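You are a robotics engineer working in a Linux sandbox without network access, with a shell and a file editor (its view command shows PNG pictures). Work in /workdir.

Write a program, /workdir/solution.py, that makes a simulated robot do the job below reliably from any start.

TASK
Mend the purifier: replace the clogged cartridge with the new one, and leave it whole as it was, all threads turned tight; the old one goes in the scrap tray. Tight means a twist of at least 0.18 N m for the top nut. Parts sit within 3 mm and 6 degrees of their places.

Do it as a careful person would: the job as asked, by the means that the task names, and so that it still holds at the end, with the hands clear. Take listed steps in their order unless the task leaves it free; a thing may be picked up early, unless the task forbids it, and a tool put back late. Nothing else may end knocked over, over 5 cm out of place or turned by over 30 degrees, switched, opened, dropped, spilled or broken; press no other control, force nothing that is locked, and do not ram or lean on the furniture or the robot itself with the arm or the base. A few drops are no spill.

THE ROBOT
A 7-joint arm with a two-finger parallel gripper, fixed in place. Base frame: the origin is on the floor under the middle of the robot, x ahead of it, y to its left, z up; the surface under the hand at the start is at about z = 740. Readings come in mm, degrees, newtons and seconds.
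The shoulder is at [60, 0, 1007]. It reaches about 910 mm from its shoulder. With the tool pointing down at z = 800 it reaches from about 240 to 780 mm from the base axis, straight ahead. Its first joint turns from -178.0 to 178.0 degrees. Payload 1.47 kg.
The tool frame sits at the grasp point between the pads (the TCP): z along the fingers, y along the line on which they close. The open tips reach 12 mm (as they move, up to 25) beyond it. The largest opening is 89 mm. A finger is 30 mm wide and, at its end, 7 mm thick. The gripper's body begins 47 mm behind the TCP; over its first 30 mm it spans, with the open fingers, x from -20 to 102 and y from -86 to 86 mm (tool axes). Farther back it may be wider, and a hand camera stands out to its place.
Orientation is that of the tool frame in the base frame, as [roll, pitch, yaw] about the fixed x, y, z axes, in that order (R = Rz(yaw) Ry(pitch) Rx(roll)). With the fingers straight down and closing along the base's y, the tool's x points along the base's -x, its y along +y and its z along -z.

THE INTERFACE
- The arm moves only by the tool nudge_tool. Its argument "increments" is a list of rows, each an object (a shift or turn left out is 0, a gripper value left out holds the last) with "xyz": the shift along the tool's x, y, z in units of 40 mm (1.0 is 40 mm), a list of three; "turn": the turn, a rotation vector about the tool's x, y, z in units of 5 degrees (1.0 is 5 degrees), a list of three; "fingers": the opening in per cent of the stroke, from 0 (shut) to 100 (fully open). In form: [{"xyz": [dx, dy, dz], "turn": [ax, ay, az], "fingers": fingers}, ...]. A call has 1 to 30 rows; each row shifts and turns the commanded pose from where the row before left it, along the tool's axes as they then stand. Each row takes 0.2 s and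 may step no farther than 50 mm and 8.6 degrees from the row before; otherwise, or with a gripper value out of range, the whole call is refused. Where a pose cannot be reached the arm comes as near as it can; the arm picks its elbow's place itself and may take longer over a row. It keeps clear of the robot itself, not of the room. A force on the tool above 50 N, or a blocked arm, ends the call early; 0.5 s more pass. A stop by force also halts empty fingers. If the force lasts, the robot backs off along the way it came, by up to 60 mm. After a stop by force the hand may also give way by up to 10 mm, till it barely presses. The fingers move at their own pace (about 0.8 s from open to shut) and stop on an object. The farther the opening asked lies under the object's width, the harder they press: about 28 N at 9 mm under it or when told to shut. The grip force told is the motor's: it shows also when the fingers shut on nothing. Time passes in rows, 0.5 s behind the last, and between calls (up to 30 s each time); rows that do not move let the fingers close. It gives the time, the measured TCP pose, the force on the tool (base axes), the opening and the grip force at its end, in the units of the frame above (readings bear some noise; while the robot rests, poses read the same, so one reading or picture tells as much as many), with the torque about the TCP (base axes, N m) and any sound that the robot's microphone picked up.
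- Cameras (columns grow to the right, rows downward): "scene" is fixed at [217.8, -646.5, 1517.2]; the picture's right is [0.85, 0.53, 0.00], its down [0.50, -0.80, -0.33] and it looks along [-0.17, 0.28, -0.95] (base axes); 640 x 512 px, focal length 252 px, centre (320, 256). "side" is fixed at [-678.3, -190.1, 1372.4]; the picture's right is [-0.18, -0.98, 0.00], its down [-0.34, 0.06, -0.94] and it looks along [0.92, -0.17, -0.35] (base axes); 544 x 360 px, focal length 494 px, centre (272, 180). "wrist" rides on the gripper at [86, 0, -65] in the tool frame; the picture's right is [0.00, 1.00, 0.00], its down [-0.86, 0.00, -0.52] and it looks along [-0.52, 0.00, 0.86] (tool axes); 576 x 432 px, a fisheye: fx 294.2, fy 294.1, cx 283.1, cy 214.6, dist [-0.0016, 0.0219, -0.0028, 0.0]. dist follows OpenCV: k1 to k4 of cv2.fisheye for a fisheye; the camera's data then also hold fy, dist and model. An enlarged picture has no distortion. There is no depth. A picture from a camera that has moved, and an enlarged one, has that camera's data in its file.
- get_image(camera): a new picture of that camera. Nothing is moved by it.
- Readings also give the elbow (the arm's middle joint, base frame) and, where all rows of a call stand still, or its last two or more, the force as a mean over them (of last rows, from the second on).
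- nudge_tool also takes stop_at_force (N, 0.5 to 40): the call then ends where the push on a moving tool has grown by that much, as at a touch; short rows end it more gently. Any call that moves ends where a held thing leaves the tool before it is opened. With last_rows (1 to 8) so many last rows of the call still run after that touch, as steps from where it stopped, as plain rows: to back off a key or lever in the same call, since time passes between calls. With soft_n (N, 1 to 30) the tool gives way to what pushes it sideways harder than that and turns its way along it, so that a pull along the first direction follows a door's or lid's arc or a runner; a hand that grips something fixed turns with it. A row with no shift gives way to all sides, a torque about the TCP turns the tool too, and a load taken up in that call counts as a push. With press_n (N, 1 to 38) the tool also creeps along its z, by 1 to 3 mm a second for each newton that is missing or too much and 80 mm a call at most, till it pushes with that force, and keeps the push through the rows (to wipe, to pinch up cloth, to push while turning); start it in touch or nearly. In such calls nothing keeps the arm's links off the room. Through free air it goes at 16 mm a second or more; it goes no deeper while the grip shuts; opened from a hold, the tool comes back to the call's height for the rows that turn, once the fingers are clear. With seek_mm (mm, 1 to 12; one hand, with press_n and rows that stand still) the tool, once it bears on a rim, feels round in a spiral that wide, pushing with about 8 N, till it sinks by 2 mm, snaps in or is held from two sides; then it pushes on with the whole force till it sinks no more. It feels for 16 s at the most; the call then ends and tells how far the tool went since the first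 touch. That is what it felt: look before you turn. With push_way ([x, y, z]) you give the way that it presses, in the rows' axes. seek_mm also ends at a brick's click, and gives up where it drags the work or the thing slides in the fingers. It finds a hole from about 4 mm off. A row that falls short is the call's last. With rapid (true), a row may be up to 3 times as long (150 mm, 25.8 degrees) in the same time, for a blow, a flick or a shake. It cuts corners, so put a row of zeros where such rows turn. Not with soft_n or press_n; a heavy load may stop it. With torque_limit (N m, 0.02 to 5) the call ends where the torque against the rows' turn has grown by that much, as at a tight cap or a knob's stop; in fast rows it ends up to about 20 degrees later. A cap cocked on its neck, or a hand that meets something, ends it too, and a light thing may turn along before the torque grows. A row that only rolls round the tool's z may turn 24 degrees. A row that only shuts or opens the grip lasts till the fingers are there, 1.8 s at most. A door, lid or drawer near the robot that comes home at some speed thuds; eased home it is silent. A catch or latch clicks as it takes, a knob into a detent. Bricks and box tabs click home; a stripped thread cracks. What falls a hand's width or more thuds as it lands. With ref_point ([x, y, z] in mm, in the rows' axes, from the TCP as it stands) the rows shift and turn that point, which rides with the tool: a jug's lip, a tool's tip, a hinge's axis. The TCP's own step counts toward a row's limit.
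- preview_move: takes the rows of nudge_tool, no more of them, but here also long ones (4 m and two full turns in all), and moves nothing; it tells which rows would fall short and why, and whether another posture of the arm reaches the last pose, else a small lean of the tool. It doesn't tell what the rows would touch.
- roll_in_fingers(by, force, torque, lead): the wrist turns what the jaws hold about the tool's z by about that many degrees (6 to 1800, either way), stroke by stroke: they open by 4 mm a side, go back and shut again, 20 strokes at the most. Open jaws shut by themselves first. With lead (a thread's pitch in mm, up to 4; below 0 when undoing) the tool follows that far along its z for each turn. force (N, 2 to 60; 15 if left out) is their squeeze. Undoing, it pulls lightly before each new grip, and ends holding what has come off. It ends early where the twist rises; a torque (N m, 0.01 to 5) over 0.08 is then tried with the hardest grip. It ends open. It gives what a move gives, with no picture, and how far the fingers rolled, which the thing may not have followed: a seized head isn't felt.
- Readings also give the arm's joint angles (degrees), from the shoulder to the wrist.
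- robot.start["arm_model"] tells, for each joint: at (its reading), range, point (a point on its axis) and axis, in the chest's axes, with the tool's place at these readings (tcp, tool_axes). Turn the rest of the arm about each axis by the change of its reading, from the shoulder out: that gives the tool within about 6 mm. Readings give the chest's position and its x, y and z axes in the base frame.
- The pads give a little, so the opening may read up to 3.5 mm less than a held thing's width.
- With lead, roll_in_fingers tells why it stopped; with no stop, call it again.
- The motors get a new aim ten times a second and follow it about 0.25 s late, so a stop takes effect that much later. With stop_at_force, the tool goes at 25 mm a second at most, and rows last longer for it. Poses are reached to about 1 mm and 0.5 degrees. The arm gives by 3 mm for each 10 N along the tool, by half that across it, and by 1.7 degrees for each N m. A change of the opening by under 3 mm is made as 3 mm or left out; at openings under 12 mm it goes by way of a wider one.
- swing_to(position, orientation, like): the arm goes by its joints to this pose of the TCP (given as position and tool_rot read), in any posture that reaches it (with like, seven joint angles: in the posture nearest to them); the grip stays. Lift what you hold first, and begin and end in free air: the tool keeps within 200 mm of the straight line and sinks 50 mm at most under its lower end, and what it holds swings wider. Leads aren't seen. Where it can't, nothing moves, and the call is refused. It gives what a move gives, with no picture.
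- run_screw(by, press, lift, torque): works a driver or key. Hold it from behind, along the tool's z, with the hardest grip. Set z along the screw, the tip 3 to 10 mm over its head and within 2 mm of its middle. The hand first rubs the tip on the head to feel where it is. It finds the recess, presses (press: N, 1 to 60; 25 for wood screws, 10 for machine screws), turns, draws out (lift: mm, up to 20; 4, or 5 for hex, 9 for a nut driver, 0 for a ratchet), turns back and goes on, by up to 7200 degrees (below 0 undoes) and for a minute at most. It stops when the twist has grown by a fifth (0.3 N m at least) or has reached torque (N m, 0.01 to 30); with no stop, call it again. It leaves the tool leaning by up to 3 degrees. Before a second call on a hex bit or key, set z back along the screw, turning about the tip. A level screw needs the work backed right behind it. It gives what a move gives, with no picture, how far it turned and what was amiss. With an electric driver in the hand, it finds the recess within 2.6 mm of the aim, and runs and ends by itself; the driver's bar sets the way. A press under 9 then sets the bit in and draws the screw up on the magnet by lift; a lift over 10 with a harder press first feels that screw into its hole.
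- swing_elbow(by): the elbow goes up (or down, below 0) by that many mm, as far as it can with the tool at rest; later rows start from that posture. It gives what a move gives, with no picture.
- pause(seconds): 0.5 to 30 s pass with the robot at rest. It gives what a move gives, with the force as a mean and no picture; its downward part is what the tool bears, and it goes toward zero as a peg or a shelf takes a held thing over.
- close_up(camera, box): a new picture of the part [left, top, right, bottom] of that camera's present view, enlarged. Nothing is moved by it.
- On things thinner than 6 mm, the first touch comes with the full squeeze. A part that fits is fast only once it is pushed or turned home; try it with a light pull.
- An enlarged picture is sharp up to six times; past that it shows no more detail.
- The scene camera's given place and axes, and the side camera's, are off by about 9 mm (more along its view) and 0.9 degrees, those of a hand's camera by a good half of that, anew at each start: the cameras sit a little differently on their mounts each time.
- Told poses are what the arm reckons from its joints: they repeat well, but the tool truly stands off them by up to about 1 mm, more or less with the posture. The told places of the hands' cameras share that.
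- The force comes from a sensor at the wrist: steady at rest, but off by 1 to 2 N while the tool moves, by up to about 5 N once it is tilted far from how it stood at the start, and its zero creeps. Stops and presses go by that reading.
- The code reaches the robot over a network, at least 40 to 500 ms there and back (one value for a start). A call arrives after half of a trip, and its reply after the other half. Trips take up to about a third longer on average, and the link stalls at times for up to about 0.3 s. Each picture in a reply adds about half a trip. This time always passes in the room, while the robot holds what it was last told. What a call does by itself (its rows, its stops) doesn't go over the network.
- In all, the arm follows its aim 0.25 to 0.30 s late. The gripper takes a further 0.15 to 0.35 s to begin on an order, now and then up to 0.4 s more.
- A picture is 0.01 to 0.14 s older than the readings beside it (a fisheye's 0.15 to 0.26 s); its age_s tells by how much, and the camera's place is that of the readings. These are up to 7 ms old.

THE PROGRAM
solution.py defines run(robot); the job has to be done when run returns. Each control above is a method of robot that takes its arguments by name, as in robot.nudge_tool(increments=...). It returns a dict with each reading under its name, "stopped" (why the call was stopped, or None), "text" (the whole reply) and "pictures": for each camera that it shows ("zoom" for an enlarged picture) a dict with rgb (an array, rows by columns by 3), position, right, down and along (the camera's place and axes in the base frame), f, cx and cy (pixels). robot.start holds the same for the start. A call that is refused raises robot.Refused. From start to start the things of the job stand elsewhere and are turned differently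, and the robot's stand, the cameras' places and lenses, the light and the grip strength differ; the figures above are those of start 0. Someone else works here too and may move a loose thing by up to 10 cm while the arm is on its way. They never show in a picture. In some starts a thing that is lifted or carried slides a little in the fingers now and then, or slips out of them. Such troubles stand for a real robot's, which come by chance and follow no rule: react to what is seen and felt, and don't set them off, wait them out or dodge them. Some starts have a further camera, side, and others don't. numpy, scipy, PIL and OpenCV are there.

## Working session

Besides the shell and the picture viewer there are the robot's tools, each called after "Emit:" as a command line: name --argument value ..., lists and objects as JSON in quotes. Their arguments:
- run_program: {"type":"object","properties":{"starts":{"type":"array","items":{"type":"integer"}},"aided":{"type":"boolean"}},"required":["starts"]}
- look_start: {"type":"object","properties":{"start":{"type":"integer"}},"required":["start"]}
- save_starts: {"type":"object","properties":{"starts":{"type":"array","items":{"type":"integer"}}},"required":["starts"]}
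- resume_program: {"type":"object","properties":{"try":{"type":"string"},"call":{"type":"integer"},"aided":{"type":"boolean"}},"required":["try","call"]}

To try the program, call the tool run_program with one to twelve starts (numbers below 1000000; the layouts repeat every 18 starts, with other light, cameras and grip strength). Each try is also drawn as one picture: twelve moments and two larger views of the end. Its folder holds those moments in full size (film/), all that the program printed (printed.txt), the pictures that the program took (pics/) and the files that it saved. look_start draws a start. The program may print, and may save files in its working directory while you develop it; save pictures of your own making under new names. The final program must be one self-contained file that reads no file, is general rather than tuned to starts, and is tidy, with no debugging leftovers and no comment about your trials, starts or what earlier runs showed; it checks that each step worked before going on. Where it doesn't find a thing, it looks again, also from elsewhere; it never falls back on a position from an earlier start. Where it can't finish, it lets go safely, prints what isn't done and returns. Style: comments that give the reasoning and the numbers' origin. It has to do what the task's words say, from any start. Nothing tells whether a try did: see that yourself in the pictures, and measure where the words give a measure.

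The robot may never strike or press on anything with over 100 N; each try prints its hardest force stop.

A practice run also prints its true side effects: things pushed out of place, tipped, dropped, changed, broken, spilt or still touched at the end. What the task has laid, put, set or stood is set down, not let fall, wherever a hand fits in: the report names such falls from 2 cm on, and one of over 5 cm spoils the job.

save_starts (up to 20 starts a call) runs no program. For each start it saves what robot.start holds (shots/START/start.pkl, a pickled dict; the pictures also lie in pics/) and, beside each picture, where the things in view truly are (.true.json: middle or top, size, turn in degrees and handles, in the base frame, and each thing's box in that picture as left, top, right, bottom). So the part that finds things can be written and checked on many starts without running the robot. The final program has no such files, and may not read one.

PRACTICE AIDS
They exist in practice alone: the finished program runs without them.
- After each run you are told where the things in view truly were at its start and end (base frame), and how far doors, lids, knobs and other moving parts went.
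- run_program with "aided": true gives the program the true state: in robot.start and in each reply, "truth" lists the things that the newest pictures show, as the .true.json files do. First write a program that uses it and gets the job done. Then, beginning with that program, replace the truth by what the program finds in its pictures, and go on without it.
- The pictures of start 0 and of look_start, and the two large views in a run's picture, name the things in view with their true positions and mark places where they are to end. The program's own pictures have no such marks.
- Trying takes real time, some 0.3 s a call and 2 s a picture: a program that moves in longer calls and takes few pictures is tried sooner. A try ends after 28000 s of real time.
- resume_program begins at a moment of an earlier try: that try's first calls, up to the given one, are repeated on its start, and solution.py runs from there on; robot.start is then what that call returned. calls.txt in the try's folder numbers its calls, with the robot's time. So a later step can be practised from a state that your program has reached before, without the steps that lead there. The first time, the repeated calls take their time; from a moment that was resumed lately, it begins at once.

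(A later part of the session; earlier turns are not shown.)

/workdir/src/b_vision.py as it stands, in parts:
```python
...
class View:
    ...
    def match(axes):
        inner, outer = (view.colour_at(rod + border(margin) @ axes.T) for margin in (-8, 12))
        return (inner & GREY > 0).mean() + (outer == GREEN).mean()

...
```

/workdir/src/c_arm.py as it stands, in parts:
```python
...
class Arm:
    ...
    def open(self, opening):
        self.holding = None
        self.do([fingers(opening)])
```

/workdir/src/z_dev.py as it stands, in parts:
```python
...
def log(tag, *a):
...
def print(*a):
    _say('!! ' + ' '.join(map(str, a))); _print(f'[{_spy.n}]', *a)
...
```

```bash
cd /workdir && sed -n 420,630p src/d_job.py
```

```text
            shifts = lattice(1.5, (-21, 21), (0, 0), (-9, 24)) @ arm.axes.T
            score, start = slide(view, part.shape, start, tipped, shifts)
            tries.append((score, start, tipped))
        same = fit(view, part.shape, foot, axes, (2, 0.5, 2, 0, 0, 0), arm.axes)
        moved = best_of(fit(view, part.shape, start, tipped, (3, 0.5, 3, 0, 5, 0), arm.axes)
                        for _, start, tipped in sorted(tries, key=lambda entry: -entry[0])[:3])
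        log("hold", part.name, same, moved, foot, axes, arm)
        # One view errs by up to 3 mm along its line of sight, so smaller shifts are not believed.
        if moved.merit > max(same.merit + 0.15, 0.5) and np.linalg.norm(moved.foot - foot) > 4:
            self.hold = Sighting((moved.foot - arm.tcp) @ arm.axes, arm.axes.T @ moved.axes)

    def pose_for(self, place):
        """The hand's pose that holds the part on a place: upright, or as near to it as it rests."""
        part, axis = self.held, self.hold.axes[:, 2]
        lean = (math.degrees(math.atan2(axis[0], -axis[2])) + 90) % 360 - 90
        # Let go at a tilt, it rights itself as long as its head is over its foot's circle.
        # Otherwise it is laid to rest on its side, from where another grip can stand it up.
        while lean > STEEPEST + math.degrees(math.atan2(part.radius, part.height)):
            lean -= part.tilts[0]
        axes = hand_axes(azimuth_of(place), min(lean, STEEPEST))
        return part.foot_on(place, axes @ self.hold.axes) - axes @ self.hold.foot, axes

    def carry(self, place):
        self.travel(*self.pose_for(place))

    def lower(self, level, force=4):
        """Lower the held part till it bears on something, and tell how far over a level that is."""
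        if self.arm.feel(self.arm.tcp + (level - 12 - self.underside()) * UP, force, gentle=19):
            raise Mishap(f"there is nothing under the {self.held.name}")
        log("gap", self.held.name, self.underside() - level)
        return self.underside() - level

    def release(self):
        """Open the fingers and draw them up off the part."""
        arm, part = self.arm, self.held
        part.foot, part.axes = arm.tcp + arm.axes @ self.hold.foot, arm.axes @ self.hold.axes
        self.held = None
        arm.open(arm.opening + SPARE)
        self.rise(part.summit() + HOVER)

    def set_down(self, place):
        """Put the held part on a flat place."""
        part = self.held
        self.carry(place + 35 * UP)
        # At the steepest lean the finger tips meet the table up to 10 mm before a flat part.
        if self.lower(place[2]) > 12:
            self.check_hold()
            if self.underside() > place[2] + 12:
                raise Mishap(f"the {part.name} did not come down on its place")
        self.release()
        part.fallen = part.axes[2, 2] < 0.98
        if not part.fallen:
            part.foot, part.axes = at_height(part.foot, place[2]), UPRIGHT
            if not self.sight(part):
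                raise Mishap(f"the {part.name} does not stand where it was put")

    # ---- the steps

    def put_aside(self, part):
        for _, site in zip(range(5), self.free_sites()):
            if not self.grip.proper:        # the part then blocks the view of the site
                return self.set_down(site)
            self.carry(short_of(site, STAND_OFF) + (ROD_TOP + 10) * UP)
            around = np.vstack([ring(radius, 0, 24) for radius in (10, 25, 40)])
            shown = self.wide().colour_at(site + around)
            if ((shown == GREEN) | (shown == 0)).mean() > 0.9:
                return self.set_down(site)
        raise Stuck(f"there is no free place for the {part.name}")

    def scrap(self, part):
        near = self.rod if self.tray is None else self.tray
        # The whole tray shows past the cartridge from twice the usual stand-off.
        self.carry(at_height(short_of(near, 2 * STAND_OFF), self.table + ROD_TOP + 10))
        self.tray = find_tray(self.wide(), at_height(near, self.table), 260)
        if self.tray is None:
            self.locate_tray(short_of(near, STAND_OFF))
        self.set_down(self.tray)

    def thread_on(self, part):
        """Lower the held part over the rod on to its seat, and screw it home if it is the nut."""
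        arm, tip = self.arm, self.table + ROD_TOP
        self.carry(at_height(short_of(self.rod, STAND_OFF), tip + 10))
        self.check_rod(self.zoom(at_height(self.rod, tip - 40), 75))
        self.check_hold()
        self.carry(at_height(self.rod, tip + 10))
        arm.settle(*self.pose_for(at_height(self.rod, tip + 8)))
        # On the rod's tip even the nut stays 4 mm too high.
        level = self.table + (THREAD_TOP if part is self.nut else part.seat)
        # Rubbing on the rod also stops a light push, but gives way to a firmer one.
        if self.lower(level) > 2 and self.lower(level, force=7) > 2:
            arm.seek()
            if self.lower(level) > 2.5:
                self.check_hold()
        if self.underside() > level + 2.5:
            self.draw_off()
            self.put_aside(part)
            raise Mishap(f"the {part.name} did not go down over the rod")
        if part is self.nut:
            self.screw()
        else:
            self.release()
        part.foot, part.axes = self.rod + part.seat * UP, UPRIGHT
        if not self.sight(part):
            raise Mishap(f"the {part.name} does not sit in its place")
        self.stack.append(part)

    def unscrew(self):
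        """Undo the nut between the fingers, till it comes off its thread."""
        for _ in range(6):      # a call turns it by about 1000 degrees, and it needs 2200
            self.arm.twist(self.nut.width, by=-1800, lead=-PITCH)
            log("roll", self.arm.reply["fingers rolled"], self.arm.reply["strokes"])
            if "come off" in self.arm.stopped:
                self.nut.foot = self.arm.tcp - self.nut.grip * UP
                return
        raise Mishap("the nut does not come off")

    def screw(self):
        """Run the held nut down its thread and tighten it."""
        arm, nut = self.arm, self.nut
        self.held, nut.foot, nut.axes = None, self.rod + THREAD_TOP * UP, UPRIGHT
        if arm.axes[2, 2] > -0.999:
            # The nut has tipped in the fingers, and the hand must turn about the rod's own axis.
            arm.open(nut.width + SPARE)
            arm.settle(nut.foot + nut.grip * UP, hand_axes(azimuth_of(self.rod)))
        angle = 0
        for _ in range(5):
            angle += arm.twist(nut.width, by=1800, lead=PITCH, torque=TIGHT)
            log("roll", self.arm.reply["fingers rolled"], self.arm.reply["strokes"])
            if "rose to the torque" in arm.stopped:
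                break
        else:
            raise Mishap("the nut does not take its thread")
        if angle / 360 * PITCH < THREAD_TOP - nut.seat - 2:
            raise Mishap("the nut is tight before it is down")
        # A fresh grip at the full depth must not get it any farther.
        arm.settle(self.rod + (nut.seat + nut.grip) * UP, arm.axes)
        for _ in range(3):
            angle = arm.twist(nut.width, by=180, lead=PITCH, torque=TIGHT)
            if angle < 30 and "rose to the torque" in arm.stopped:
                break
        else:
            raise Mishap("the nut does not get tight")
        arm.open(nut.width + 2 * SPARE)
        over = self.rod + (nut.seat + nut.height + HOVER) * UP
        self.travel(over, hand_axes(azimuth_of(self.rod), LEAN))

    def shift(self, part, deliver):
        """Take a part and deliver it, starting afresh after a mishap."""
        for _ in range(ATTEMPTS):
            try:
                self.take(part)
                if self.held:
                    deliver(part)
                return
            except Mishap as mishap:
                print(f"{part.name}: {mishap}")
                if self.held and not self.arm.holding:
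                    self.held = None    # the search for it begins under the hand
                    part.foot, part.axes = at_height(self.arm.tcp, self.table), UPRIGHT
                if not self.held:
                    part.fallen = True
                    self.arm.open(self.arm.opening + SPARE)
        raise Stuck(f"the {part.name} could not be moved")

    def inspect(self):
        """See that the tray and the purifier are as they should be, and get the hand clear."""
        self.locate_tray(self.tray)
        self.locate(self.old)
        if not self.in_tray(self.old):
            self.shift(self.old, self.scrap)
        self.check_rod(self.look_down(self.rod, LOW))
        self.travel(*self.lookout(azimuth_of(self.rod)))

    def steps(self):
        """The job, as descriptions and actions."""
        yield "find the purifier", self.survey
        for part in (self.nut, self.housing, self.plate):
            yield f"take off the {part.name}", partial(self.shift, part, self.put_aside)
        yield "scrap the clogged cartridge", partial(self.shift, self.old, self.scrap)
        for part in (self.new, self.plate, self.housing, self.nut):
            yield f"fit the {part.name}", partial(self.shift, part, self.thread_on)
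        yield "check the result", self.inspect

    def give_up(self):
        """Set down what is held, on a free place or else where the hand is, and get clear."""
        def lower_here(_):
            self.lower(self.table)
            self.release()

        for let_go in (self.put_aside, lower_here):
            with suppress(Stuck, Mishap, self.robot.Refused):
                if self.arm.holding:
                    let_go(self.held)
        with suppress(Mishap, self.robot.Refused):
            self.rise(self.table + LOW)


def run(robot):
    job = Job(robot)
    steps = list(job.steps())
    for index, (_, action) in enumerate(steps):
        try:
            action()
        except (Stuck, Mishap, robot.Refused) as reason:
            job.give_up()
            print(f"Stopped: {reason}. Not done: {', '.join(name for name, _ in steps[index:])}.")
            return
    print("The purifier is mended.")
```

```bash
cd /workdir && cat src/c_arm.py; cat dev/lg.sh dev/lp.sh; ls; ls runs 2>/dev/null | tail -15
```

```text
# ----------------------------------------------------------------------------------------- arm

class Kinematics:
    """The arm's model, to tell beforehand which poses it reaches."""

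    def __init__(self, start):
        model = start["arm_model"]
        self.rest, self.limits = np.array(model["at"], float), np.array(model["range"], float)
        chest = np.array(start["chest position"], float)
        self.points, self.tcp = chest + model["point"], chest + model["tcp"]
        self.joint_axes = unit(np.array(model["axis"], float))
        self.tool_axes = np.array(model["tool_axes"], float).T
        self.limits[6] = -200, 200      # the grips keep within the last joint's range by themselves

    def forward(self, angles):
        turn, shift, points, axes = np.eye(3), np.zeros(3), [], []
        for point, axis, change in zip(self.points, self.joint_axes, angles - self.rest):
            points.append(turn @ point + shift)
            axes.append(turn @ axis)
            joint = turned(axes[-1] * change)
            turn, shift = joint @ turn, joint @ (shift - points[-1]) + points[-1]
        return turn @ self.tcp + shift, turn @ self.tool_axes, np.array(points), np.array(axes)

    def posture(self, tcp, axes):
        """Joint angles with the elbow up that give this pose, or None."""
        angles = np.array([azimuth_of(tcp), 10, 0, 70, 0, 60, 0], float)
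        ease = np.array([1, 1, 0.3, 1, 1, 1, 1])    # the third joint would tip the elbow sideways
        for _ in range(60):
            place, turn, points, joints = self.forward(angles)
            # A turn is weighed by the way it makes at 300 mm, about the length of the hand.
            miss = np.r_[tcp - place, 300 * np.radians(turn_of(axes @ turn.T))]
            if np.linalg.norm(miss) < 0.2:
                # With the wrist nearer to the first axis than this, the elbow tips over.
                return angles if apart(points[5], SHOULDER) > 200 else None
            slopes = np.r_[np.cross(joints, place - points).T, 300 * joints.T] * ease
            damped = slopes @ slopes.T + 100 * np.eye(6)    # keeps steps small at full stretch
            change = np.degrees(slopes.T @ np.linalg.solve(damped, miss))
            change *= ease * min(1, 15 / np.abs(change).max())
            angles = np.clip(angles + change, *self.limits.T)
        return None

    def reaches(self, tcp, axes):
        return self.posture(tcp, axes) is not None

    def nearest(self, tcp, axes):
        """The point itself, or the nearest one toward or from the robot that the arm reaches."""
        way = 1 if apart(tcp, SHOULDER) > 500 else -1
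        for back in range(0, 300, 6):
            if self.reaches(short_of(tcp, way * back), axes):
                return short_of(tcp, way * back)
        raise Mishap("the place is out of reach")


def fingers(opening):
    """A row that sets the opening, given in mm."""
    return {"fingers": float(np.clip(100 * opening / FULLY_OPEN, 0, 100))}


def rolls(angle):
    """Rows that roll the tool about its z, by the 24 degrees that such a row may turn."""
    count = math.ceil(abs(angle) / 24)
    return [{"turn": [0.0, 0.0, angle / count / 5]}] * count


def rows_between(start, end, step):
    """Rows along the straight way between two poses, within the limits of 50 mm and 8.6 degrees."""
    shift, turn = end[0] - start[0], turn_of(start[1].T @ end[1])
    count = max(1, math.ceil(np.linalg.norm(shift) / step), math.ceil(np.linalg.norm(turn) / 8))
    return [{"xyz": (shift @ start[1] @ turned(turn * i / count) / count / 40).tolist(),
             "turn": (turn / count / 5).tolist()} for i in range(count)]


REST = [{}, {}]     # the arm follows 0.3 s late, and a picture is up to 0.26 s old


class Arm:
    """Moves in the base frame. Each move starts from the measured pose, so errors don't add up."""

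    def __init__(self, robot):
        self.robot = robot
        self.model = Kinematics(robot.start)
        self.holding = None     # the width of the thing in the fingers
        self.note(robot.start)

    def note(self, reply):
        self.reply = reply
        self.tcp = np.array(reply["position"], float)
        self.axes = Rotation.from_euler("xyz", reply["tool_rot"], degrees=True).as_matrix()
        self.opening = reply["width"]
        self.push = reply["ft_force"][2]
        self.joints = reply["joint angles"]
        self.stopped = reply["stopped"] or ""

    def lacks(self, width):
        """Whether the fingers are too close for a thing this wide; the pads give by 3.5 mm."""
        return self.opening < width - 5

    def do(self, rows, **options):
        """Run rows, and tell whether they ran to their end."""
        for first in range(0, len(rows), 30):
            self.note(self.robot.nudge_tool(increments=rows[first:first + 30], **options))
            if self.holding and (self.lacks(self.holding) or "left the tool" in self.stopped):
                self.holding = None
                raise Mishap("it slipped out of the fingers")
            if self.stopped:
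                return False
        return True

    def move(self, *poses, opening=None):
        """Go through free air, by way of these poses; with a load, at half the speed."""
        rows = []
        for start, end in zip(((self.tcp, self.axes),) + poses, poses):
            rows += rows_between(start, end, 22 if self.holding else 45)
        if opening is not None:
            rows[0].update(fingers(opening))
        if not self.do(rows + REST):
            raise Mishap(f"a move was cut short: {self.stopped}")

    def settle(self, tcp, axes):
        """Go to a pose closely. The joints stick by some 0.5 mm, so a correction may be needed."""
        for _ in range(3):
            self.move((tcp, axes))
            if apart(self.tcp, tcp) < 0.7:
                return

    def feel(self, tcp, force, gentle=12.0):
        """Go straight toward a point till something is touched. Tell whether nothing was.

        The first and last stretch go in short rows, since a stop takes effect 0.3 s late.
        """
        before, way = self.push, tcp - self.tcp
        ends = way * min(0.5, gentle / max(np.linalg.norm(way), 1e-6))
        marks = [(point, self.axes) for point in (self.tcp, self.tcp + ends, tcp - ends, tcp)]
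        rows = [row for start, end, step in zip(marks, marks[1:], (2, 45, 2))
                for row in rows_between(start, end, step)]
        done = self.do(rows + REST, stop_at_force=force)
        # A touch in the very last row is not reported as a stop, but shows in the readings.
        return done and abs(self.push - before) < force

    def roll(self, angle):
        if not self.do(rolls(angle) + REST):
            raise Mishap(f"a roll was cut short: {self.stopped}")

    def seek(self):
        """Feel for the hole with a thing that bears on its rim, then ease off the 8 N push."""
        self.do(REST, press_n=8, seek_mm=7, push_way=(-UP @ self.axes).tolist())
        self.move((self.tcp + 2.5 * UP, self.axes))

    def twist(self, width, **arguments):
        """Turn a thing of this width between the fingers for up to a minute; tell by how much."""
        self.holding = None
        self.note(self.robot.roll_in_fingers(force=28, **arguments))    # the grip's usual force
        if self.lacks(width):
            raise Mishap("it is no longer between the fingers")
        return abs(self.reply["fingers rolled"])

    def swing(self, tcp, axes):
        """Go by the joints to a pose high over the table, and into the elbow-up posture."""
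        tcp = self.model.nearest(tcp, axes)
        try:
            self.note(self.robot.swing_to(
                position=tcp.tolist(), like=self.model.posture(tcp, axes).tolist(),
                orientation=Rotation.from_matrix(axes).as_euler("xyz", degrees=True).tolist()))
        except self.robot.Refused:
            self.move((tcp, axes))
        self.do(REST)

    def close(self, width):
        """Shut the fingers, and tell whether they hold something of this width."""
        self.do([fingers(0)])
        if abs(self.opening - width) < 3:
            self.holding = self.opening
        return self.holding is not None

    def open(self, opening):
        self.holding = None
        self.do([fingers(opening)])


#!/bin/sh
# lg.sh run from to
awk -v a=$2 -v b=$3 '/^[0-9]+ /{n=$1} n>=a && n<=b' /workdir/runs/$1/log.txt | sed -E 's/: the force on the tool changed.*//; s/\.0([],])/\1/g; s/<shift//' | cut -c1-${4:-190}
#!/bin/sh
# lp.sh run from to partprefix
/workdir/dev/lg.sh $1 $2 $3 400 | grep -v 'find None' | sed -E 's/<+(_sab|<module).* p=/ p=/; s/ stopped in row/ row/; s/array//g; s/(get_image|close_up) [^ ]+ .*('"$4"' \[[^;]*)(;.*|$)/\1 \2/; s/t=[0-9.]+ //' | grep -vE '^[0-9]+ (move<(rise|travel<look|travel<straighten)|open|swing|roll<)|^  find' | cut -c1-170
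__pycache__
dev
mk.sh
old
pics
runs
shots
solution.py
src
start0
summ.py
023_start5
023_start6
023_start7
024_start1018
024_start10189
024_start11208
024_start12227
024_start2037
024_start3056
024_start4075
024_start5094
024_start6113
024_start7132
024_start8151
024_start9170
```

```bash
cd /workdir && dev/lp.sh 024_start4075 105 150 'new c'; ls runs/024_start4075 runs/024_start4075/film
```

```text
105 feel<travel<pick<take p=[718.6, -246.1, 860.5] F=[-1.2, -1.2, -0.2] w=66.0   
106 close_up new c [718, -246, 778]
107 move<settle<pick<take p=[718.5, -246.2, 848.4] F=[-1, -1.4, -0.3] w=66.0   
108 feel<pick<take p=[717.9, -245.7, 821.5] F=[-0.8, -1.4, -0.2] w=66.0   
109 close<pick<take p=[718, -245.7, 821.8] F=[-1.2, -1.6, -0.1] w=49.5   
110 feel<pick<take p=[718.1, -245.6, 827.1] F=[-1.1, -1.5, -1] w=49.5   
112 move<travel<carry<thread_on p=[685.2, -133.8, 1003] F=[-1.4, -1.7, -0.3] w=24.3 row 6: the held thing left the tool; the commanded pose is now the measured one  
!! new cartridge: it slipped out of the fingers
116 feel<travel<look_down<search<locate p=[643.8, -125.2, 998.7] F=[-1.5, -1.4, -0.3] w=88.8   
117 get_image new c [590, -62, 765] T90
120 get_image new c [590, -62, 765] T90
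  located new cartridge (([623.5, -46.1, 764.2]), ([-0.9, -0.4, -0. ]), 1.0)
  grip new cartridge [563.8 -75.2 768.4] [ 0.4  0.2 -0.9] False 0
121 move<travel<pick<take p=[547.9, -58.2, 999.6] F=[-1.2, -1.3, -0.2] w=88.8   
123 move<travel<pick<take p=[554.7, -73.7, 949.4] F=[-1.3, -1, -0.2] w=65.7   
124 feel<travel<pick<take p=[563.8, -75.6, 949.1] F=[-1.5, -1.1, -0.3] w=65.7   
125 feel<travel<pick<take p=[563.9, -75.8, 864.4] F=[-1.8, -1.7, 0.5] w=65.7 row 5
!! new cartridge: something is in the hand's way
131 get_image new c [590, -62, 765] T90
  located new cartridge (([623.8, -45.9, 764.2]), ([-0.9, -0.4, -0. ]), 1.0)
  grip new cartridge [564.1 -74.9 768.4] [ 0.4  0.2 -0.9] False 0
132 move<travel<pick<take p=[547.3, -57.5, 999.5] F=[-1, -1.4, -0.7] w=88.8   
134 move<travel<pick<take p=[554.4, -72.9, 949.2] F=[-1.5, -1, -0.6] w=65.7   
135 feel<travel<pick<take p=[564, -74.7, 949.2] F=[-1.7, -1, -0.6] w=65.7   
136 feel<travel<pick<take p=[563.9, -75.7, 864.4] F=[-1.9, -1.3, 0] w=65.7 row 5
!! new cartridge: something is in the hand's way
146 get_image new c [590, -62, 765] T90
  located new cartridge (([623.7, -45.8, 764.2]), ([-0.9, -0.4, -0. ]), 1.0)
  grip new cartridge [563.9 -74.7 768.4] [ 0.5  0.2 -0.9] False 0
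147 move<travel<pick<take p=[548.7, -58.5, 999.1] F=[-1.3, -1.2, -0.8] w=88.8   
149 move<travel<pick<take p=[554.8, -73.5, 949.3] F=[-1.3, -1, -0.5] w=65.7   
150 feel<travel<pick<take p=[563.1, -75, 948.9] F=[-1.6, -0.9, -0.7] w=65.7   
runs/024_start4075:
calls.pkl
calls.txt
film
film.png
log.txt
pics
printed.txt
solution.py

runs/024_start4075/film:
00_0s.png
01_19s.png
02_30s.png
03_225s.png
04_263s.png
05_309s.png
06_349s.png
07_413s.png
08_489s.png
09_573s.png
10_638s.png
11_740s.png
```

View /workdir/runs/024_start4075/film.png

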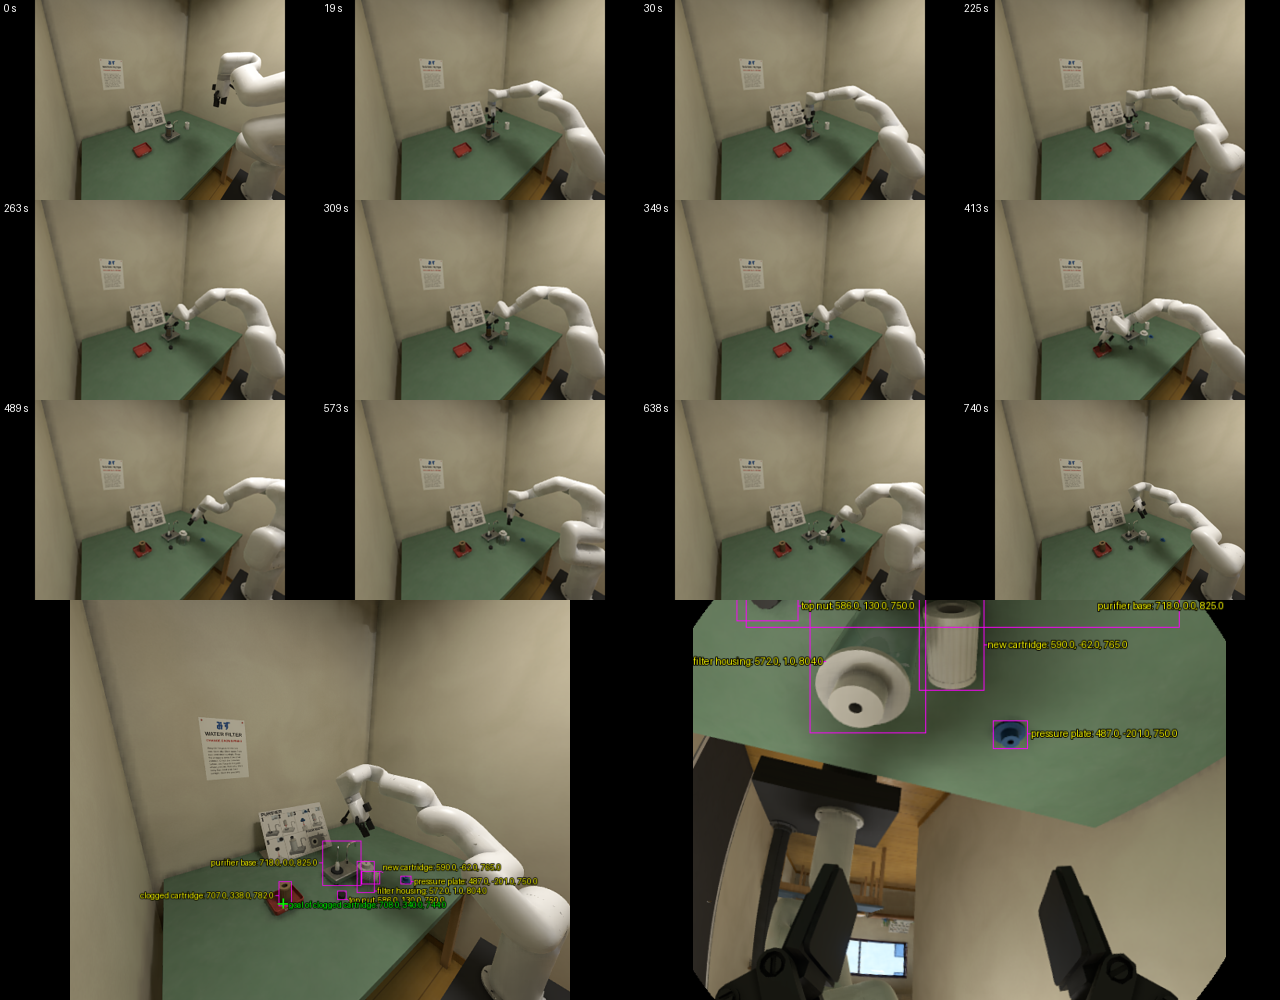

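```bash
cd /workdir && dev/lp.sh 024_start4075 150 240 'new c' | grep -E 'grip|!!|row|located'; ls runs/024_start4075/pics | head -80 | tr '\n' ' '; tail -20 runs/024_start4075/printed.txt | cut -c1-200
```

```text
151 feel<travel<pick<take p=[564.4, -75.9, 864.2] F=[-1.5, -1.5, -0.5] w=65.7 row 5
!! new cartridge: something is in the hand's way
  located new cartridge (([623.7, -46.2, 764.2]), ([-0.9, -0.4, -0. ]), 1.0)
  grip new cartridge [566.  -73.9 764.2] [-0. -0. -1.] False 6
162 feel<travel<pick<take p=[566.5, -75, 869.5] F=[-0.5, -0.7, -0.8] w=65.7 row 5
!! new cartridge: something is in the hand's way
  located new cartridge (([555.2, -79.1, 764.2]), ([ 0.9,  0.4, -0. ]), 1.0)
  grip new cartridge [564.4 -74.7 768.1] [ 0.4  0.2 -0.9] False 9
176 feel<travel<pick<take p=[564.6, -75.8, 864.4] F=[-1.8, -1.8, 0.3] w=65.7 row 5
!! new cartridge: something is in the hand's way
  located new cartridge (([623.8, -46. , 764.2]), ([-0.9, -0.4, -0. ]), 1.0)
  grip new cartridge [564.1 -75.  768.4] [ 0.4  0.2 -0.9] False 0
186 feel<travel<pick<take p=[564.3, -75.7, 863.3] F=[-1.7, -1.6, -0.5] w=65.7 row 5
!! new cartridge: something is in the hand's way
  located new cartridge (([623.8, -46. , 764.2]), ([-0.9, -0.4, -0. ]), 0.99)
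  grip new cartridge [614.7 -50.4 768.1] [-0.4 -0.2 -0.9] False 9
197 feel<travel<pick<take p=[614.9, -50.2, 877.2] F=[0.1, -0.1, -1] w=65.7 row 5
!! new cartridge: something is in the hand's way
  located new cartridge (([623.7, -46. , 764.2]), ([-0.9, -0.4, -0. ]), 1.0)
  grip new cartridge [566.2 -74.1 764.2] [-0. -0. -1.] False 6
212 feel<travel<pick<take p=[566.8, -74.6, 869.3] F=[-0.9, -0.4, 0.2] w=65.1 row 5
!! new cartridge: something is in the hand's way
  located new cartridge (([555.3, -79.3, 764.2]), ([ 0.9,  0.4, -0. ]), 0.98)
  grip new cartridge [615.2 -50.5 768.4] [-0.5 -0.2 -0.9] False 0
222 feel<travel<pick<take p=[615.3, -50.7, 874.4] F=[0.1, 0.1, 0.7] w=65.7 row 5
!! new cartridge: something is in the hand's way
!! Stopped: the new cartridge could not be moved. Not done: fit the new cartridge, fit the pressure plate, fit the housing, fit the top nut, check the result.
000_scene.json 000_scene.png 000_side.json 000_side.png 000_wrist.json 000_wrist.png 003_wrist.json 003_wrist.png 006_zoom.json 006_zoom.png 009_zoom.json 009_zoom.png 011_zoom.json 011_zoom.png 014_zoom.json 014_zoom.png 018_zoom.json 018_zoom.png 032_wrist.json 032_wrist.png 040_zoom.json 040_zoom.png 043_zoom.json 043_zoom.png 050_zoom.json 050_zoom.png 053_wrist.json 053_wrist.png 061_zoom.json 061_zoom.png 064_zoom.json 064_zoom.png 072_zoom.json 072_zoom.png 074_wrist.json 074_wrist.png 081_zoom.json 081_zoom.png 084_zoom.json 084_zoom.png 097_wrist.json 097_wrist.png 102_zoom.json 102_zoom.png 109_zoom.json 109_zoom.png 112_wrist.json 112_wrist.png 119_zoom.json 119_zoom.png 122_wrist.json 122_wrist.png 125_zoom.json 125_zoom.png 137_wrist.json 137_wrist.png 141_wrist.json 141_wrist.png 153_wrist.json 153_wrist.png 169_wrist.json 169_wrist.png 181_wrist.json 181_wrist.png 197_wrist.json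 197_wrist.png 207_wrist.json 207_wrist.png 219_wrist.json 219_wrist.png 235_wrist.json 235_wrist.png 247_wrist.json 247_wrist.png [75] clogged cartridge: it slipped out of the fingers
[112] new cartridge: it slipped out of the fingers
[125] new cartridge: something is in the hand's way
[136] new cartridge: something is in the hand's way
[151] new cartridge: something is in the hand's way
[162] new cartridge: something is in the hand's way
[176] new cartridge: something is in the hand's way
[186] new cartridge: something is in the hand's way
[197] new cartridge: something is in the hand's way
[212] new cartridge: something is in the hand's way
[222] new cartridge: something is in the hand's way
[224] Stopped: the new cartridge could not be moved. Not done: fit the new cartridge, fit the pressure plate, fit the housing, fit the top nut, check the result.
calls 224, real 1005 s
```

```bash
cd /workdir && dev/lg.sh 024_start2037 150 166 330 | grep -v 'find None' | sed -E 's/<(shift|run|<module).*  ?p=/ p=/; s/array//g' | cut -c1-260; echo; grep -E 'roll |twist' runs/024_start12227/log.txt | cut -c1-230
```

```text
150 t=538.4 move<seek<thread_on p=[608.5, -323.1, 877.5] F=[2, -3, 3] w=70.3   
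151 t=539.8 feel<lower<thread_on p=[608.2, -323.1, 877.4] F=[0.5, -2.7, 0.3] w=70.3 stopped in row 3
  gap housing 4.93
152 close_up zoom<check_hold<thread_on<<module> new c [606, -322, 818]; press [606, -322, 866]; filte [606, -322, 836]; top n [547, -203, 750]; clogg [811, -119, 782]; scrap [812, -119, 744]; leafl [831, -498, 873]; scrap [812, -119, 752]
  hold housing: same d=[-3.5 -0.4  3.3] tip=0.0 m=0.88 | moved d=[-4.8 -0.4  3. ] tip=-0.6 m=0.88
153 t=543.0 move<draw_off<thread_on p=[608.8, -323.4, 1019.3] F=[0, -1.1, -1.1] w=70.3   
154 close_up zoom<check_hold<draw_off<thread_on new c [606, -322, 818]; press [606, -322, 866]; filte [606, -322, 978] T1; top n [547, -203, 750]; clogg [811, -119, 782]; scrap [812, -119, 744]; leafl [831, -498, 873]; scrap [812, -119, 752]
  hold housing: same d=[-3.8 -0.5  3.4] tip=0.0 m=0.86 | moved d=[-4.9 -0.5  3.2] tip=-0.5 m=0.87
155 t=545.0 move<rise<travel<carry<put_aside p=[608.8, -323.5, 1021.4] F=[0, -1, -1.3] w=70.3   
156 t=548.7 move<travel<carry<put_aside<thread_on p=[369.4, -255.6, 1021] F=[0.4, -0.9, -1.3] w=70.3   
157 get_image wide<put_aside<thread_on<<module> new c [606, -322, 818]; press [606, -322, 866]; filte [367, -254, 980]; top n [547, -203, 750]; clogg [811, -119, 782]; scrap [812, -119, 744]
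158 t=551.2 move<travel<carry<set_down<put_aside p=[427.1, -303.9, 1020.5] F=[0.2, -1, -1.6] w=70.3   
159 t=558.4 feel<travel<carry<set_down<put_aside p=[427.3, -302.9, 875.9] F=[0.2, -0.8, -1.5] w=70.3   
160 t=562.4 feel<lower<set_down<put_aside<thread_on p=[428.1, -302.1, 845.5] F=[0.2, -0.6, -0.3] w=70.3 stopped in row 15
  gap housing 5.21
161 t=563.8 open<release<set_down<put_aside<thread_on p=[427.5, -302.8, 845.4] F=[0.3, -1.2, 0] w=86.1   
162 t=565.4 move<rise<release<set_down<put_aside p=[426.9, -302.7, 917.7] F=[0.4, -0.9, -0.1] w=86.1   
163 close_up zoom<sight<set_down<put_aside<thread_on new c [606, -322, 818]; press [606, -322, 866]; filte [425, -301, 804]; top n [547, -203, 750]; clogg [811, -119, 782]; scrap [812, -119, 744]
  find [ 425.9 -300.7  739.1] 0.88
!! housing: the housing did not go down over the rod
164 t=567.5 open p=[427, -302.7, 917.6] F=[0.3, -0.8, -0.1] w=88.9   
165 t=569.0 move<rise<travel<look_down<search p=[427.3, -302.6, 949.1] F=[0.2, -1.2, -0.3] w=88.9   
166 t=570.4 move<travel<look_down<search<locate p=[427.3, -302.6, 949.4] F=[0.2, -1.1, -0.4] w=88.9   

17 t=97.6 twist<unscrew<pick<take<shift p=[658.5, -0.2, 928.8] F=[0.5, 0.1, 0.2] w=53.7   
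  roll -890.00 6
18 t=162.7 twist<unscrew<pick<take<shift p=[657.6, -0.2, 931.6] F=[0.6, -0.3, 0.3] w=53.7   
  roll -730.00 5
19 t=209.8 twist<unscrew<pick<take<shift p=[657.8, -0.2, 938.4] F=[0.7, -0.3, 0.0] w=35.9 it has come off its thread and is still held  
  roll -540.00 4
167 t=593.9 twist<screw<thread_on<shift<<module> p=[657.8, 0.1, 930.0] F=[0.8, -0.1, 0.7] w=54.0   
  roll 1060.00 7
168 t=660.3 twist<screw<thread_on<shift<<module> p=[658.1, -0.2, 927.5] F=[0.7, 0.5, 0.2] w=52.9   
  roll 920.00 6
169 t=696.9 twist<screw<thread_on<shift<<module> p=[658.0, 0.1, 927.7] F=[0.8, 0.2, 0.8] w=54.0 the twist at the wrist rose to the torque asked for  
  roll 206.00 4
171 t=711.2 twist<screw<thread_on<shift<<module> p=[659.4, 0.1, 925.2] F=[0.7, -0.1, 0.6] w=52.1 the twist at the wrist rose to the torque asked for  
```

```bash
cd /workdir && cat runs/024_start8151/printed.txt | cut -c1-150; dev/lp.sh 024_start8151 196 250 'filte' | cut -c1-210
```

```text
[61] pressure plate: it slipped out of the fingers
[92] pressure plate: it slipped out of the fingers
[213] new cartridge: the new cartridge did not go down over the rod
[248] new cartridge: the new cartridge did not go down over the rod
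[263] new cartridge: it slipped out of the fingers
[385] The purifier is mended.
calls 385, real 1690 s
196 feel<lower<thread_on p=[609.2, 396.1, 865.8] F=[0.3, 0, 0.3] w=48.7 row 5
  gap new cartridge 3.37
197 seek<thread_on p=[609.2, 398.5, 866.4] F=[-1.2, -10.7, 8.3] w=48.7  [-0.3, 2.5, 0.6] 
198 move<seek<thread_on p=[609.3, 398.7, 866.5] F=[-0.1, -9.7, 5.6] w=48.7   
199 feel<lower<thread_on p=[609.1, 398.6, 866.6] F=[0.3, -0.8, 1] w=48.7 row 3
  gap new cartridge 3.70
200 close_up filte [547, 253, 804]
  hold new cartridge: same d=[-2.4  0.5  2. ] tip=0.0 m=0.45 | moved d=[-3.1  0.5  1.4] tip=-0.9 m=0.72
201 move<draw_off<thread_on p=[608.9, 398.7, 1000.9] F=[0.6, -0.1, -1.1] w=48.7   
202 close_up filte [547, 253, 804]
  hold new cartridge: same d=[-1.5  0.7  1.4] tip=0.0 m=0.63 | moved d=[-4.6  0.7  0.6] tip=-2.2 m=0.90
203 move<draw_off<thread_on p=[609, 399, 1005.2] F=[0.6, -0.1, -1] w=48.7   
204 close_up filte [547, 253, 804]
  hold new cartridge: same d=[-0.3  0.2 -0.2] tip=0.0 m=0.89 | moved d=[0.6 0.2 0.1] tip=0.7 m=0.88
206 move<travel<carry<put_aside<thread_on p=[286.8, 332.8, 1007.2] F=[0.9, -0.2, -1.3] w=48.7   
207 get_image filte [547, 253, 804]
208 move<travel<carry<set_down<put_aside p=[327.6, 396.2, 1006.7] F=[0.8, -0.3, -1] w=48.7   
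209 feel<travel<carry<set_down<put_aside p=[327.2, 395.1, 860.3] F=[0.3, -0.2, -1.4] w=48.7   
210 feel<lower<set_down<put_aside<thread_on p=[326.9, 395.2, 830.1] F=[0.6, -0.2, -0.6] w=48.7 row 15
  gap new cartridge 4.86
213 close_up filte [547, 253, 804]
!! new cartridge: the new cartridge did not go down over the rod
218 get_image filte [547, 253, 804]
  located new cartridge (([326.3, 393.9, 740.3]), ([0., 0., 1.]), 0.95)
  grip new cartridge [326.3 393.9 822.3] [ 0.3  0.4 -0.9] True 0.00
219 move<travel<pick<take p=[302.8, 359.5, 1000.1] F=[0.7, 0.1, -0.3] w=88.8   
220 move<travel<pick<take p=[325.7, 393.7, 950.6] F=[0.8, -0.3, -0.4] w=65.9   
221 feel<travel<pick<take p=[327.4, 394.2, 861.1] F=[0.6, 0.1, -0.2] w=65.9   
222 close_up filte [547, 253, 804]
223 move<settle<pick<take p=[326.2, 393.6, 849.2] F=[1, -0.5, -0.5] w=65.9   
224 feel<pick<take p=[327, 393.7, 822.4] F=[0.8, -0.1, -0.1] w=65.9   
225 close<pick<take p=[326.9, 393.6, 822.6] F=[0.8, -0.3, 2.5] w=48.7   
226 feel<pick<take p=[326.4, 393.2, 828] F=[0.9, -0.3, -1.3] w=48.7   
228 move<travel<carry<thread_on p=[547.5, 351.2, 1003.9] F=[0.7, -0.2, -1.2] w=48.7   
229 close_up filte [547, 253, 804]
230 close_up filte [547, 253, 804]
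  hold new cartridge: same d=[ 0.4  0.3 -0.4] tip=0.0 m=0.80 | moved d=[-1.2  0.3 -0.9] tip=-1.2 m=0.89
231 move<travel<carry<thread_on p=[608.5, 395.2, 1004.4] F=[0.8, -0.4, -1.4] w=48.7   
232 move<settle<thread_on p=[608.6, 395.1, 1001.3] F=[0.8, -0.2, -1.1] w=48.7   
233 feel<lower<thread_on p=[609, 395.5, 869.3] F=[1.1, 0.2, -0.1] w=48.7 row 17
  gap new cartridge 6.52
234 feel<lower<thread_on p=[609.8, 396.3, 869] F=[0.7, 0.1, -0.2] w=48.7 row 6
  gap new cartridge 6.21
235 seek<thread_on p=[609.9, 398.4, 868.2] F=[2.2, -3.1, 8] w=48.7  [-1.1, 1.6, -0.1] 
236 move<seek<thread_on p=[609.6, 398.2, 868.3] F=[3.2, -2, 4.4] w=48.7   
237 feel<lower<thread_on p=[609.7, 397.9, 868.3] F=[1.2, -0.4, 0.9] w=48.7 row 4
  gap new cartridge 5.40
238 close_up filte [547, 253, 804]
  hold new cartridge: same d=[-4.6  0.7  2.7] tip=0.0 m=0.67 | moved d=[-4.1  0.6  3. ] tip=0.6 m=0.74
239 move<draw_off<thread_on p=[610, 398.5, 1002] F=[0.7, -0.2, -1] w=48.7   
240 close_up filte [547, 253, 804]
  hold new cartridge: same d=[-5.1  0.7  2.7] tip=0.0 m=0.76 | moved d=[-6.4  0.6  2.5] tip=-0.8 m=0.86
241 move<travel<carry<put_aside<thread_on p=[286.5, 332.7, 1004.4] F=[0.6, -0.2, -1] w=48.7   
242 get_image filte [547, 253, 804]
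243 move<travel<carry<set_down<put_aside p=[328.2, 395.2, 1003.8] F=[0.5, -0.6, -1.2] w=48.7   
244 feel<travel<carry<set_down<put_aside p=[328.5, 395.1, 857.4] F=[0.9, -0.4, -0.9] w=48.7   
245 feel<lower<set_down<put_aside<thread_on p=[327.9, 395.5, 827.9] F=[0.8, -0.3, 0.1] w=48.7 row 15
  gap new cartridge 5.21
248 close_up filte [547, 253, 804]
!! new cartridge: the new cartridge did not go down over the rod
```

```bash
cd /workdir && cat src/z_dev.py | sed -n 1,70p; cat > dev/h1.py <<'E'
import re,glob,numpy as np
rows=[]
for f in sorted(glob.glob('runs/02[014]_*/log.txt')):
    L=open(f).read().split('\n')
    for i,l in enumerate(L):
        m=re.match(r'\s+hold (.*): same d=\[(.*?)\] tip=\S+ m=(\S+) \| moved d=\[(.*?)\] tip=(\S+) m=(\S+)',l)
        if not m: continue
        name=m[1]; s=np.array(m[2].split(),float); mv=np.array(m[4].split(),float)
        ctx=L[i-1].split()[2][:34]
        gap=None
        for l2 in L[i+1:i+14]:
            g=re.match(r'\s+gap .* (\S+)$',l2)
            if g: gap=float(g[1]);break
            if l2.startswith('!!'): break
        rows.append((f[5:-8],name,ctx,s,float(m[3]),mv,float(m[5]),float(m[6]),gap))
import pickle; pickle.dump(rows,open('dev/h1.pkl','wb'))
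for name in ('clogged cartridge','new cartridge','pressure plate','housing','top nut'):
    R=[r for r in rows if r[1]==name]
    print(name,len(R))
    v=lambda d:(d[2] if name=='top nut' else d[2]*.866-d[0]*.5)
    n=np.array([np.linalg.norm(r[3]) for r in R]); print('  |same| pct',np.percentile(n,[50,80,90,95]).round(1))
    for r in R:
        if np.linalg.norm(r[3])>2.3 or (r[7]>r[4]+.15 and np.linalg.norm(r[5])>2.3) or (r[8] is not None and abs(r[8])>2):
            print('   ',r[0],r[2][16:],'same',r[3],r[4],'v=%.1f'%v(r[3]),'| moved',r[5],r[6],r[7],'v=%.1f'%v(r[5]),'gap',r[8])
E
python3 dev/h1.py | cut -c1-170
```

```text
# ======== development harness (not part of the final program)
import pickle, time, traceback
np.set_printoptions(precision=1, suppress=True, linewidth=200)
_run = run
_out = []
def log(tag, *a):
    if tag == 'hold':
        name, same, moved, foot, axes, arm = a
        f = lambda s: f"d={(s.foot + s.axes[:,2]*0 - foot) @ arm.axes} tip={turn_of(s.axes @ axes.T) @ arm.axes[:,1]:.1f} m={s.merit:.2f}"
        _say(f"  hold {name}: same {f(same)} | moved {f(moved)}")
    elif tag == 'lost':
        pass
    else:
        _say('  ' + tag + ' ' + ' '.join(f'{x:.2f}' if isinstance(x, float) else str(x) for x in a))
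def _say(s):
    _out.append(s)
_print = print
def print(*a):
    _say('!! ' + ' '.join(map(str, a))); _print(f'[{_spy.n}]', *a)
class _Spy:
    def __init__(s, robot):
        s.robot = robot; s.start = robot.start; s.Refused = robot.Refused; s.calls = []; s.n = 0; s.t0 = time.time()
    def __getattr__(s, name):
        def call(**kw):
            r = getattr(s.robot, name)(**kw); s.n += 1
            import sys
            who = []; f = sys._getframe(1)
            while f and len(who) < 5:
                if f.f_code.co_name not in ('do', '<lambda>', 'view', 'mend', 'run'): who.append(f.f_code.co_name)
                if f.f_code.co_name == 'mend': break
                f = f.f_back
            s.calls.append((name, kw, {k: v for k, v in r.items()}, who))
            if 'position' in r and name not in ('get_image', 'close_up'):
                _say(f"{s.n} t={r['time_s']} {'<'.join(who)} p={r['position']} F={r['ft_force']} w={r['width']} {(r['stopped'] or '')[:90]} {r.get('the tool went since the first touch') or ''} {r.get('sound') or ''}{' OOR' if 'out of reach' in r['text'] else ''}")
            else:
                _say(f"{s.n} {name} {'<'.join(who)} " + '; '.join(f"{t['name'][:5]} {t.get('centre', t.get('top'))}{' T%s' % t['tilt'] if t.get('tilt') else ''}" for t in r.get('truth', []) if t['name'] != 'purifier base'))
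            return r
        return call
def _traced(fn, show):
    def g(*a, **k):
        r = fn(*a, **k); _say('  ' + fn.__name__ + ' ' + show(r)); return r
    return g
_find = find
def find(*a, **k):
    r = _find(*a, **k)
    if k.get('guesses') != 5: _say('  find ' + ('None' if r is None else f'{r.foot} {r.merit:.2f}'))
    return r
find_any_way_up = _traced(find_any_way_up, lambda r: 'None' if r is None else f'{r.foot} axis {np.round(r.axes[:, 2], 2).tolist()} {r.merit:.2f}')
find_tray = _traced(find_tray, str)
calibrate = _traced(calibrate, lambda r: f'{r[0].foot} {r[0].merit:.2f} {np.round(r[1], 2).tolist()}')
def run(robot):
    global _spy
    _spy = _Spy(robot)
    try:
        _run(_spy)
    except Exception:
        print(traceback.format_exc(limit=-2))
    finally:
        open('log.txt', 'w').write('\n'.join(_out) + '\n')
        pickle.dump((robot.start, _spy.calls), open('calls.pkl', 'wb'))
        _print(f'calls {_spy.n}, real {time.time() - _spy.t0:.0f} s')
clogged cartridge 30
  |same| pct [0.7 1.  1.1 1.1]
    020_start2 draw_off<pick<take same [ 0.7  0.5 -0.7] 0.88 v=-1.0 | moved [ 0.5  0.6 -0.8] -0.2 0.89 v=-0.9 gap 7.64
    021_start13 draw_off<pick<take same [ 0.4  0.8 -0.4] 0.84 v=-0.5 | moved [-0.7  0.8 -0.7] -0.8 0.9 v=-0.3 gap 4.85
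    021_start6 draw_off<pick<take same [ 0.7 -0.4  0.1] 0.91 v=-0.3 | moved [ 0.  -0.4 -0.1] -0.5 0.97 v=-0.1 gap 6.42
    024_start2037 draw_off<pick<take same [ 0.3 -0.6 -0. ] 0.84 v=-0.1 | moved [-0.8 -0.6 -0.3] -0.8 0.86 v=0.1 gap 5.16
new cartridge 39
  |same| pct [0.9 1.4 3.2 4.6]
    024_start10189 thread_on<shift<<m same [ 0.1  0.6 -0.7] 0.86 v=-0.7 | moved [-0.6  0.7 -1.2] -0.7 0.92 v=-0.7 gap 5.22
    024_start10189 thread_on<shift<<m same [-2.8  0.5  0.9] 0.55 v=2.2 | moved [-3.3  0.6  1.8] 0.6 0.8 v=3.2 gap None
    024_start10189 draw_off<thread_on same [-4.2  0.4  1.5] 0.82 v=3.4 | moved [-4.6  0.4  1.6] -0.2 0.9 v=3.7 gap None
    024_start8151 thread_on<shift<<m same [-2.3  0.5  2.4] 0.92 v=3.2 | moved [-1.6  0.5  2.7] 0.6 0.93 v=3.1 gap 3.71
    024_start8151 thread_on<shift<<m same [-2.4  0.5  2. ] 0.45 v=2.9 | moved [-3.1  0.5  1.4] -0.9 0.72 v=2.8 gap 4.86
    024_start8151 draw_off<thread_on same [-1.5  0.7  1.4] 0.63 v=2.0 | moved [-4.6  0.7  0.6] -2.2 0.9 v=2.8 gap 4.86
    024_start8151 draw_off<thread_on same [-0.3  0.2 -0.2] 0.89 v=-0.0 | moved [0.6 0.2 0.1] 0.7 0.88 v=-0.2 gap 4.86
    024_start8151 thread_on<shift<<m same [ 0.4  0.3 -0.4] 0.8 v=-0.5 | moved [-1.2  0.3 -0.9] -1.2 0.89 v=-0.2 gap 6.52
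    024_start8151 thread_on<shift<<m same [-4.6  0.7  2.7] 0.67 v=4.6 | moved [-4.1  0.6  3. ] 0.6 0.74 v=4.6 gap 5.21
    024_start8151 draw_off<thread_on same [-5.1  0.7  2.7] 0.76 v=4.9 | moved [-6.4  0.6  2.5] -0.8 0.86 v=5.4 gap 5.21
pressure plate 59
  |same| pct [0.9 1.2 1.3 1.4]
    020_start4 thread_on<shift<<m same [0.1 0.5 0.3] 0.95 v=0.2 | moved [-0.1  0.5  0.4] -0.6 0.9 v=0.4 gap 52.62
    020_start5 thread_on<shift<<m same [-0.9 -0.6  0.4] 0.87 v=0.8 | moved [-1.3 -0.6  0.6] -0.6 0.83 v=1.2 gap 15.8
    021_start12 thread_on<shift<<m same [-0.6  0.9 -0. ] 0.94 v=0.3 | moved [-0.9  0.9  0. ] -0.7 0.98 v=0.5 gap 18.61
    021_start6 draw_off<pick<take same [-3.4 -0.5  5.2] 0.99 v=6.2 | moved [-3.6 -0.4  5.4] 0.0 0.99 v=6.5 gap 5.7
    021_start7 thread_on<shift<<m same [-0.4  0.9  0.1] 0.93 v=0.3 | moved [-0.8  0.9  0.4] -0.8 0.87 v=0.7 gap 7.37
    024_start11208 thread_on<shift<<m same [ 0.3 -1.1  0.9] 0.95 v=0.6 | moved [ 0.  -1.1  1. ] -0.7 0.93 v=0.9 gap 52.56
    024_start5094 thread_on<shift<<m same [-0.6  0.6  0.6] 0.97 v=0.8 | moved [-1.   0.6  0.8] -0.8 0.96 v=1.2 gap 18.41
housing 63
  |same| pct [0.8 1.1 1.4 3.4]
    020_start5 thread_on<shift<<m same [-2.6 -0.6  3.9] 0.59 v=4.7 | moved [-3.  -0.6  5.1] 0.1 0.81 v=5.9 gap 1.76
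    021_start11 thread_on<shift<<m same [ 1.1 -0.6  0.4] 0.94 v=-0.2 | moved [ 0.8 -0.5  0.3] -0.2 0.94 v=-0.1 gap 31.09
    021_start17 draw_off<pick<take same [-2.7 -0.3  2.1] 0.52 v=3.2 | moved [-1.1 -0.5  6.8] 2.1 0.88 v=6.4 gap 0.02
    021_start6 thread_on<shift<<m same [-0.4 -0.5 -0.2] 0.86 v=0.0 | moved [-0.3 -0.5 -0.2] 0.1 0.86 v=-0.0 gap 2.94
    021_start8 thread_on<shift<<m same [ 0.4 -0.2 -0.3] 0.97 v=-0.5 | moved [ 0.1 -0.2 -0.4] -0.2 0.97 v=-0.4 gap 10.1
    024_start1018 draw_off<pick<take same [ 0.6 -0.5  0.2] 0.94 v=-0.1 | moved [ 0.8 -0.5  0.3] 0.1 0.94 v=-0.1 gap 7.1
    024_start1018 thread_on<shift<<m same [ 0.  -0.4  0.1] 0.97 v=0.1 | moved [ 0.  -0.4  0.1] 0.0 0.97 v=0.1 gap 9.59
    024_start11208 thread_on<shift<<m same [ 0.1 -1.  -0.2] 0.93 v=-0.2 | moved [ 0.1 -1.  -0.2] -0.0 0.93 v=-0.2 gap 5.55
    024_start12227 thread_on<shift<<m same [ 0.1  0.4 -0.3] 0.97 v=-0.3 | moved [-0.1  0.4 -0.4] -0.1 0.97 v=-0.3 gap 5.89
    024_start2037 thread_on<shift<<m same [-0.8 -0.6 -0.9] 0.91 v=-0.4 | moved [-0.9 -0.6 -0.9] -0.0 0.91 v=-0.3 gap 19.37
    024_start2037 thread_on<shift<<m same [-3.5 -0.4  3.3] 0.88 v=4.6 | moved [-4.8 -0.4  3. ] -0.6 0.88 v=5.0 gap 5.21
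    024_start2037 draw_off<thread_on same [-3.8 -0.5  3.4] 0.86 v=4.8 | moved [-4.9 -0.5  3.2] -0.5 0.87 v=5.2 gap 5.21
    024_start2037 thread_on<shift<<m same [ 0.3 -0.4 -0.1] 0.95 v=-0.2 | moved [ 0.2 -0.4 -0.1] -0.0 0.95 v=-0.2 gap 29.65
    024_start8151 thread_on<shift<<m same [-2.3  0.8  1.4] 0.62 v=2.4 | moved [0.1 0.9 4.9] 2.0 0.9 v=4.2 gap 0.58
top nut 29
  |same| pct [2.2 3.  3.2 3.3]
    020_start1 thread_on<shift<<m same [-2.5  0.6  1.3] 0.88 v=1.3 | moved [-0.5  0.5  0.1] 1.9 0.95 v=0.1 gap 0.5
    020_start5 thread_on<shift<<m same [-2.2 -0.6  2.1] 0.82 v=2.1 | moved [-0.1 -0.7  0.8] 2.2 0.93 v=0.8 gap 0.77
    021_start13 thread_on<shift<<m same [-2.9  0.7  1. ] 0.91 v=1.0 | moved [-0.5  0.6 -0.6] 2.2 0.88 v=-0.6 gap 3.63
    021_start15 thread_on<shift<<m same [-3.   0.1  1. ] 0.86 v=1.0 | moved [-0.8  0.  -0.3] 1.8 0.95 v=-0.3 gap 0.32
    021_start16 thread_on<shift<<m same [-2.5 -0.7  1.1] 0.84 v=1.1 | moved [-0.2 -0.8 -0.6] 2.2 0.9 v=-0.6 gap -0.04
    021_start17 thread_on<shift<<m same [-2.2 -0.6  0.9] 0.93 v=0.9 | moved [-0.2 -0.8 -0.3] 1.8 0.92 v=-0.3 gap 0.35
    021_start6 thread_on<shift<<m same [-2.8 -0.5  1.8] 0.84 v=1.8 | moved [-0.3 -0.8 -0.1] 2.3 0.96 v=-0.1 gap 0.15
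    021_start9 thread_on<shift<<m same [-3.  -0.7  1.7] 0.84 v=1.7 | moved [-1.3 -0.7  0.6] 1.7 0.93 v=0.6 gap 0.37
    024_start1018 thread_on<shift<<m same [-2.1 -0.7  1.3] 0.96 v=1.3 | moved [-0.1 -0.6 -0. ] 2.1 0.95 v=-0.0 gap 0.34
    024_start2037 thread_on<shift<<m same [ 3.  0. -1.] 0.3 v=-1.0 | moved [ 1.1 -0.7  5.1] 2.5 0.94 v=5.1 gap 0.88
    024_start3056 thread_on<shift<<m same [-2.4  0.1  1.4] 0.86 v=1.4 | moved [-0.   0.  -0.2] 1.8 0.9 v=-0.2 gap 0.25
    024_start5094 thread_on<shift<<m same [-1.7  0.5  1.7] 0.93 v=1.7 | moved [0.4 0.4 0.3] 2.4 0.95 v=0.3 gap 0.58
```

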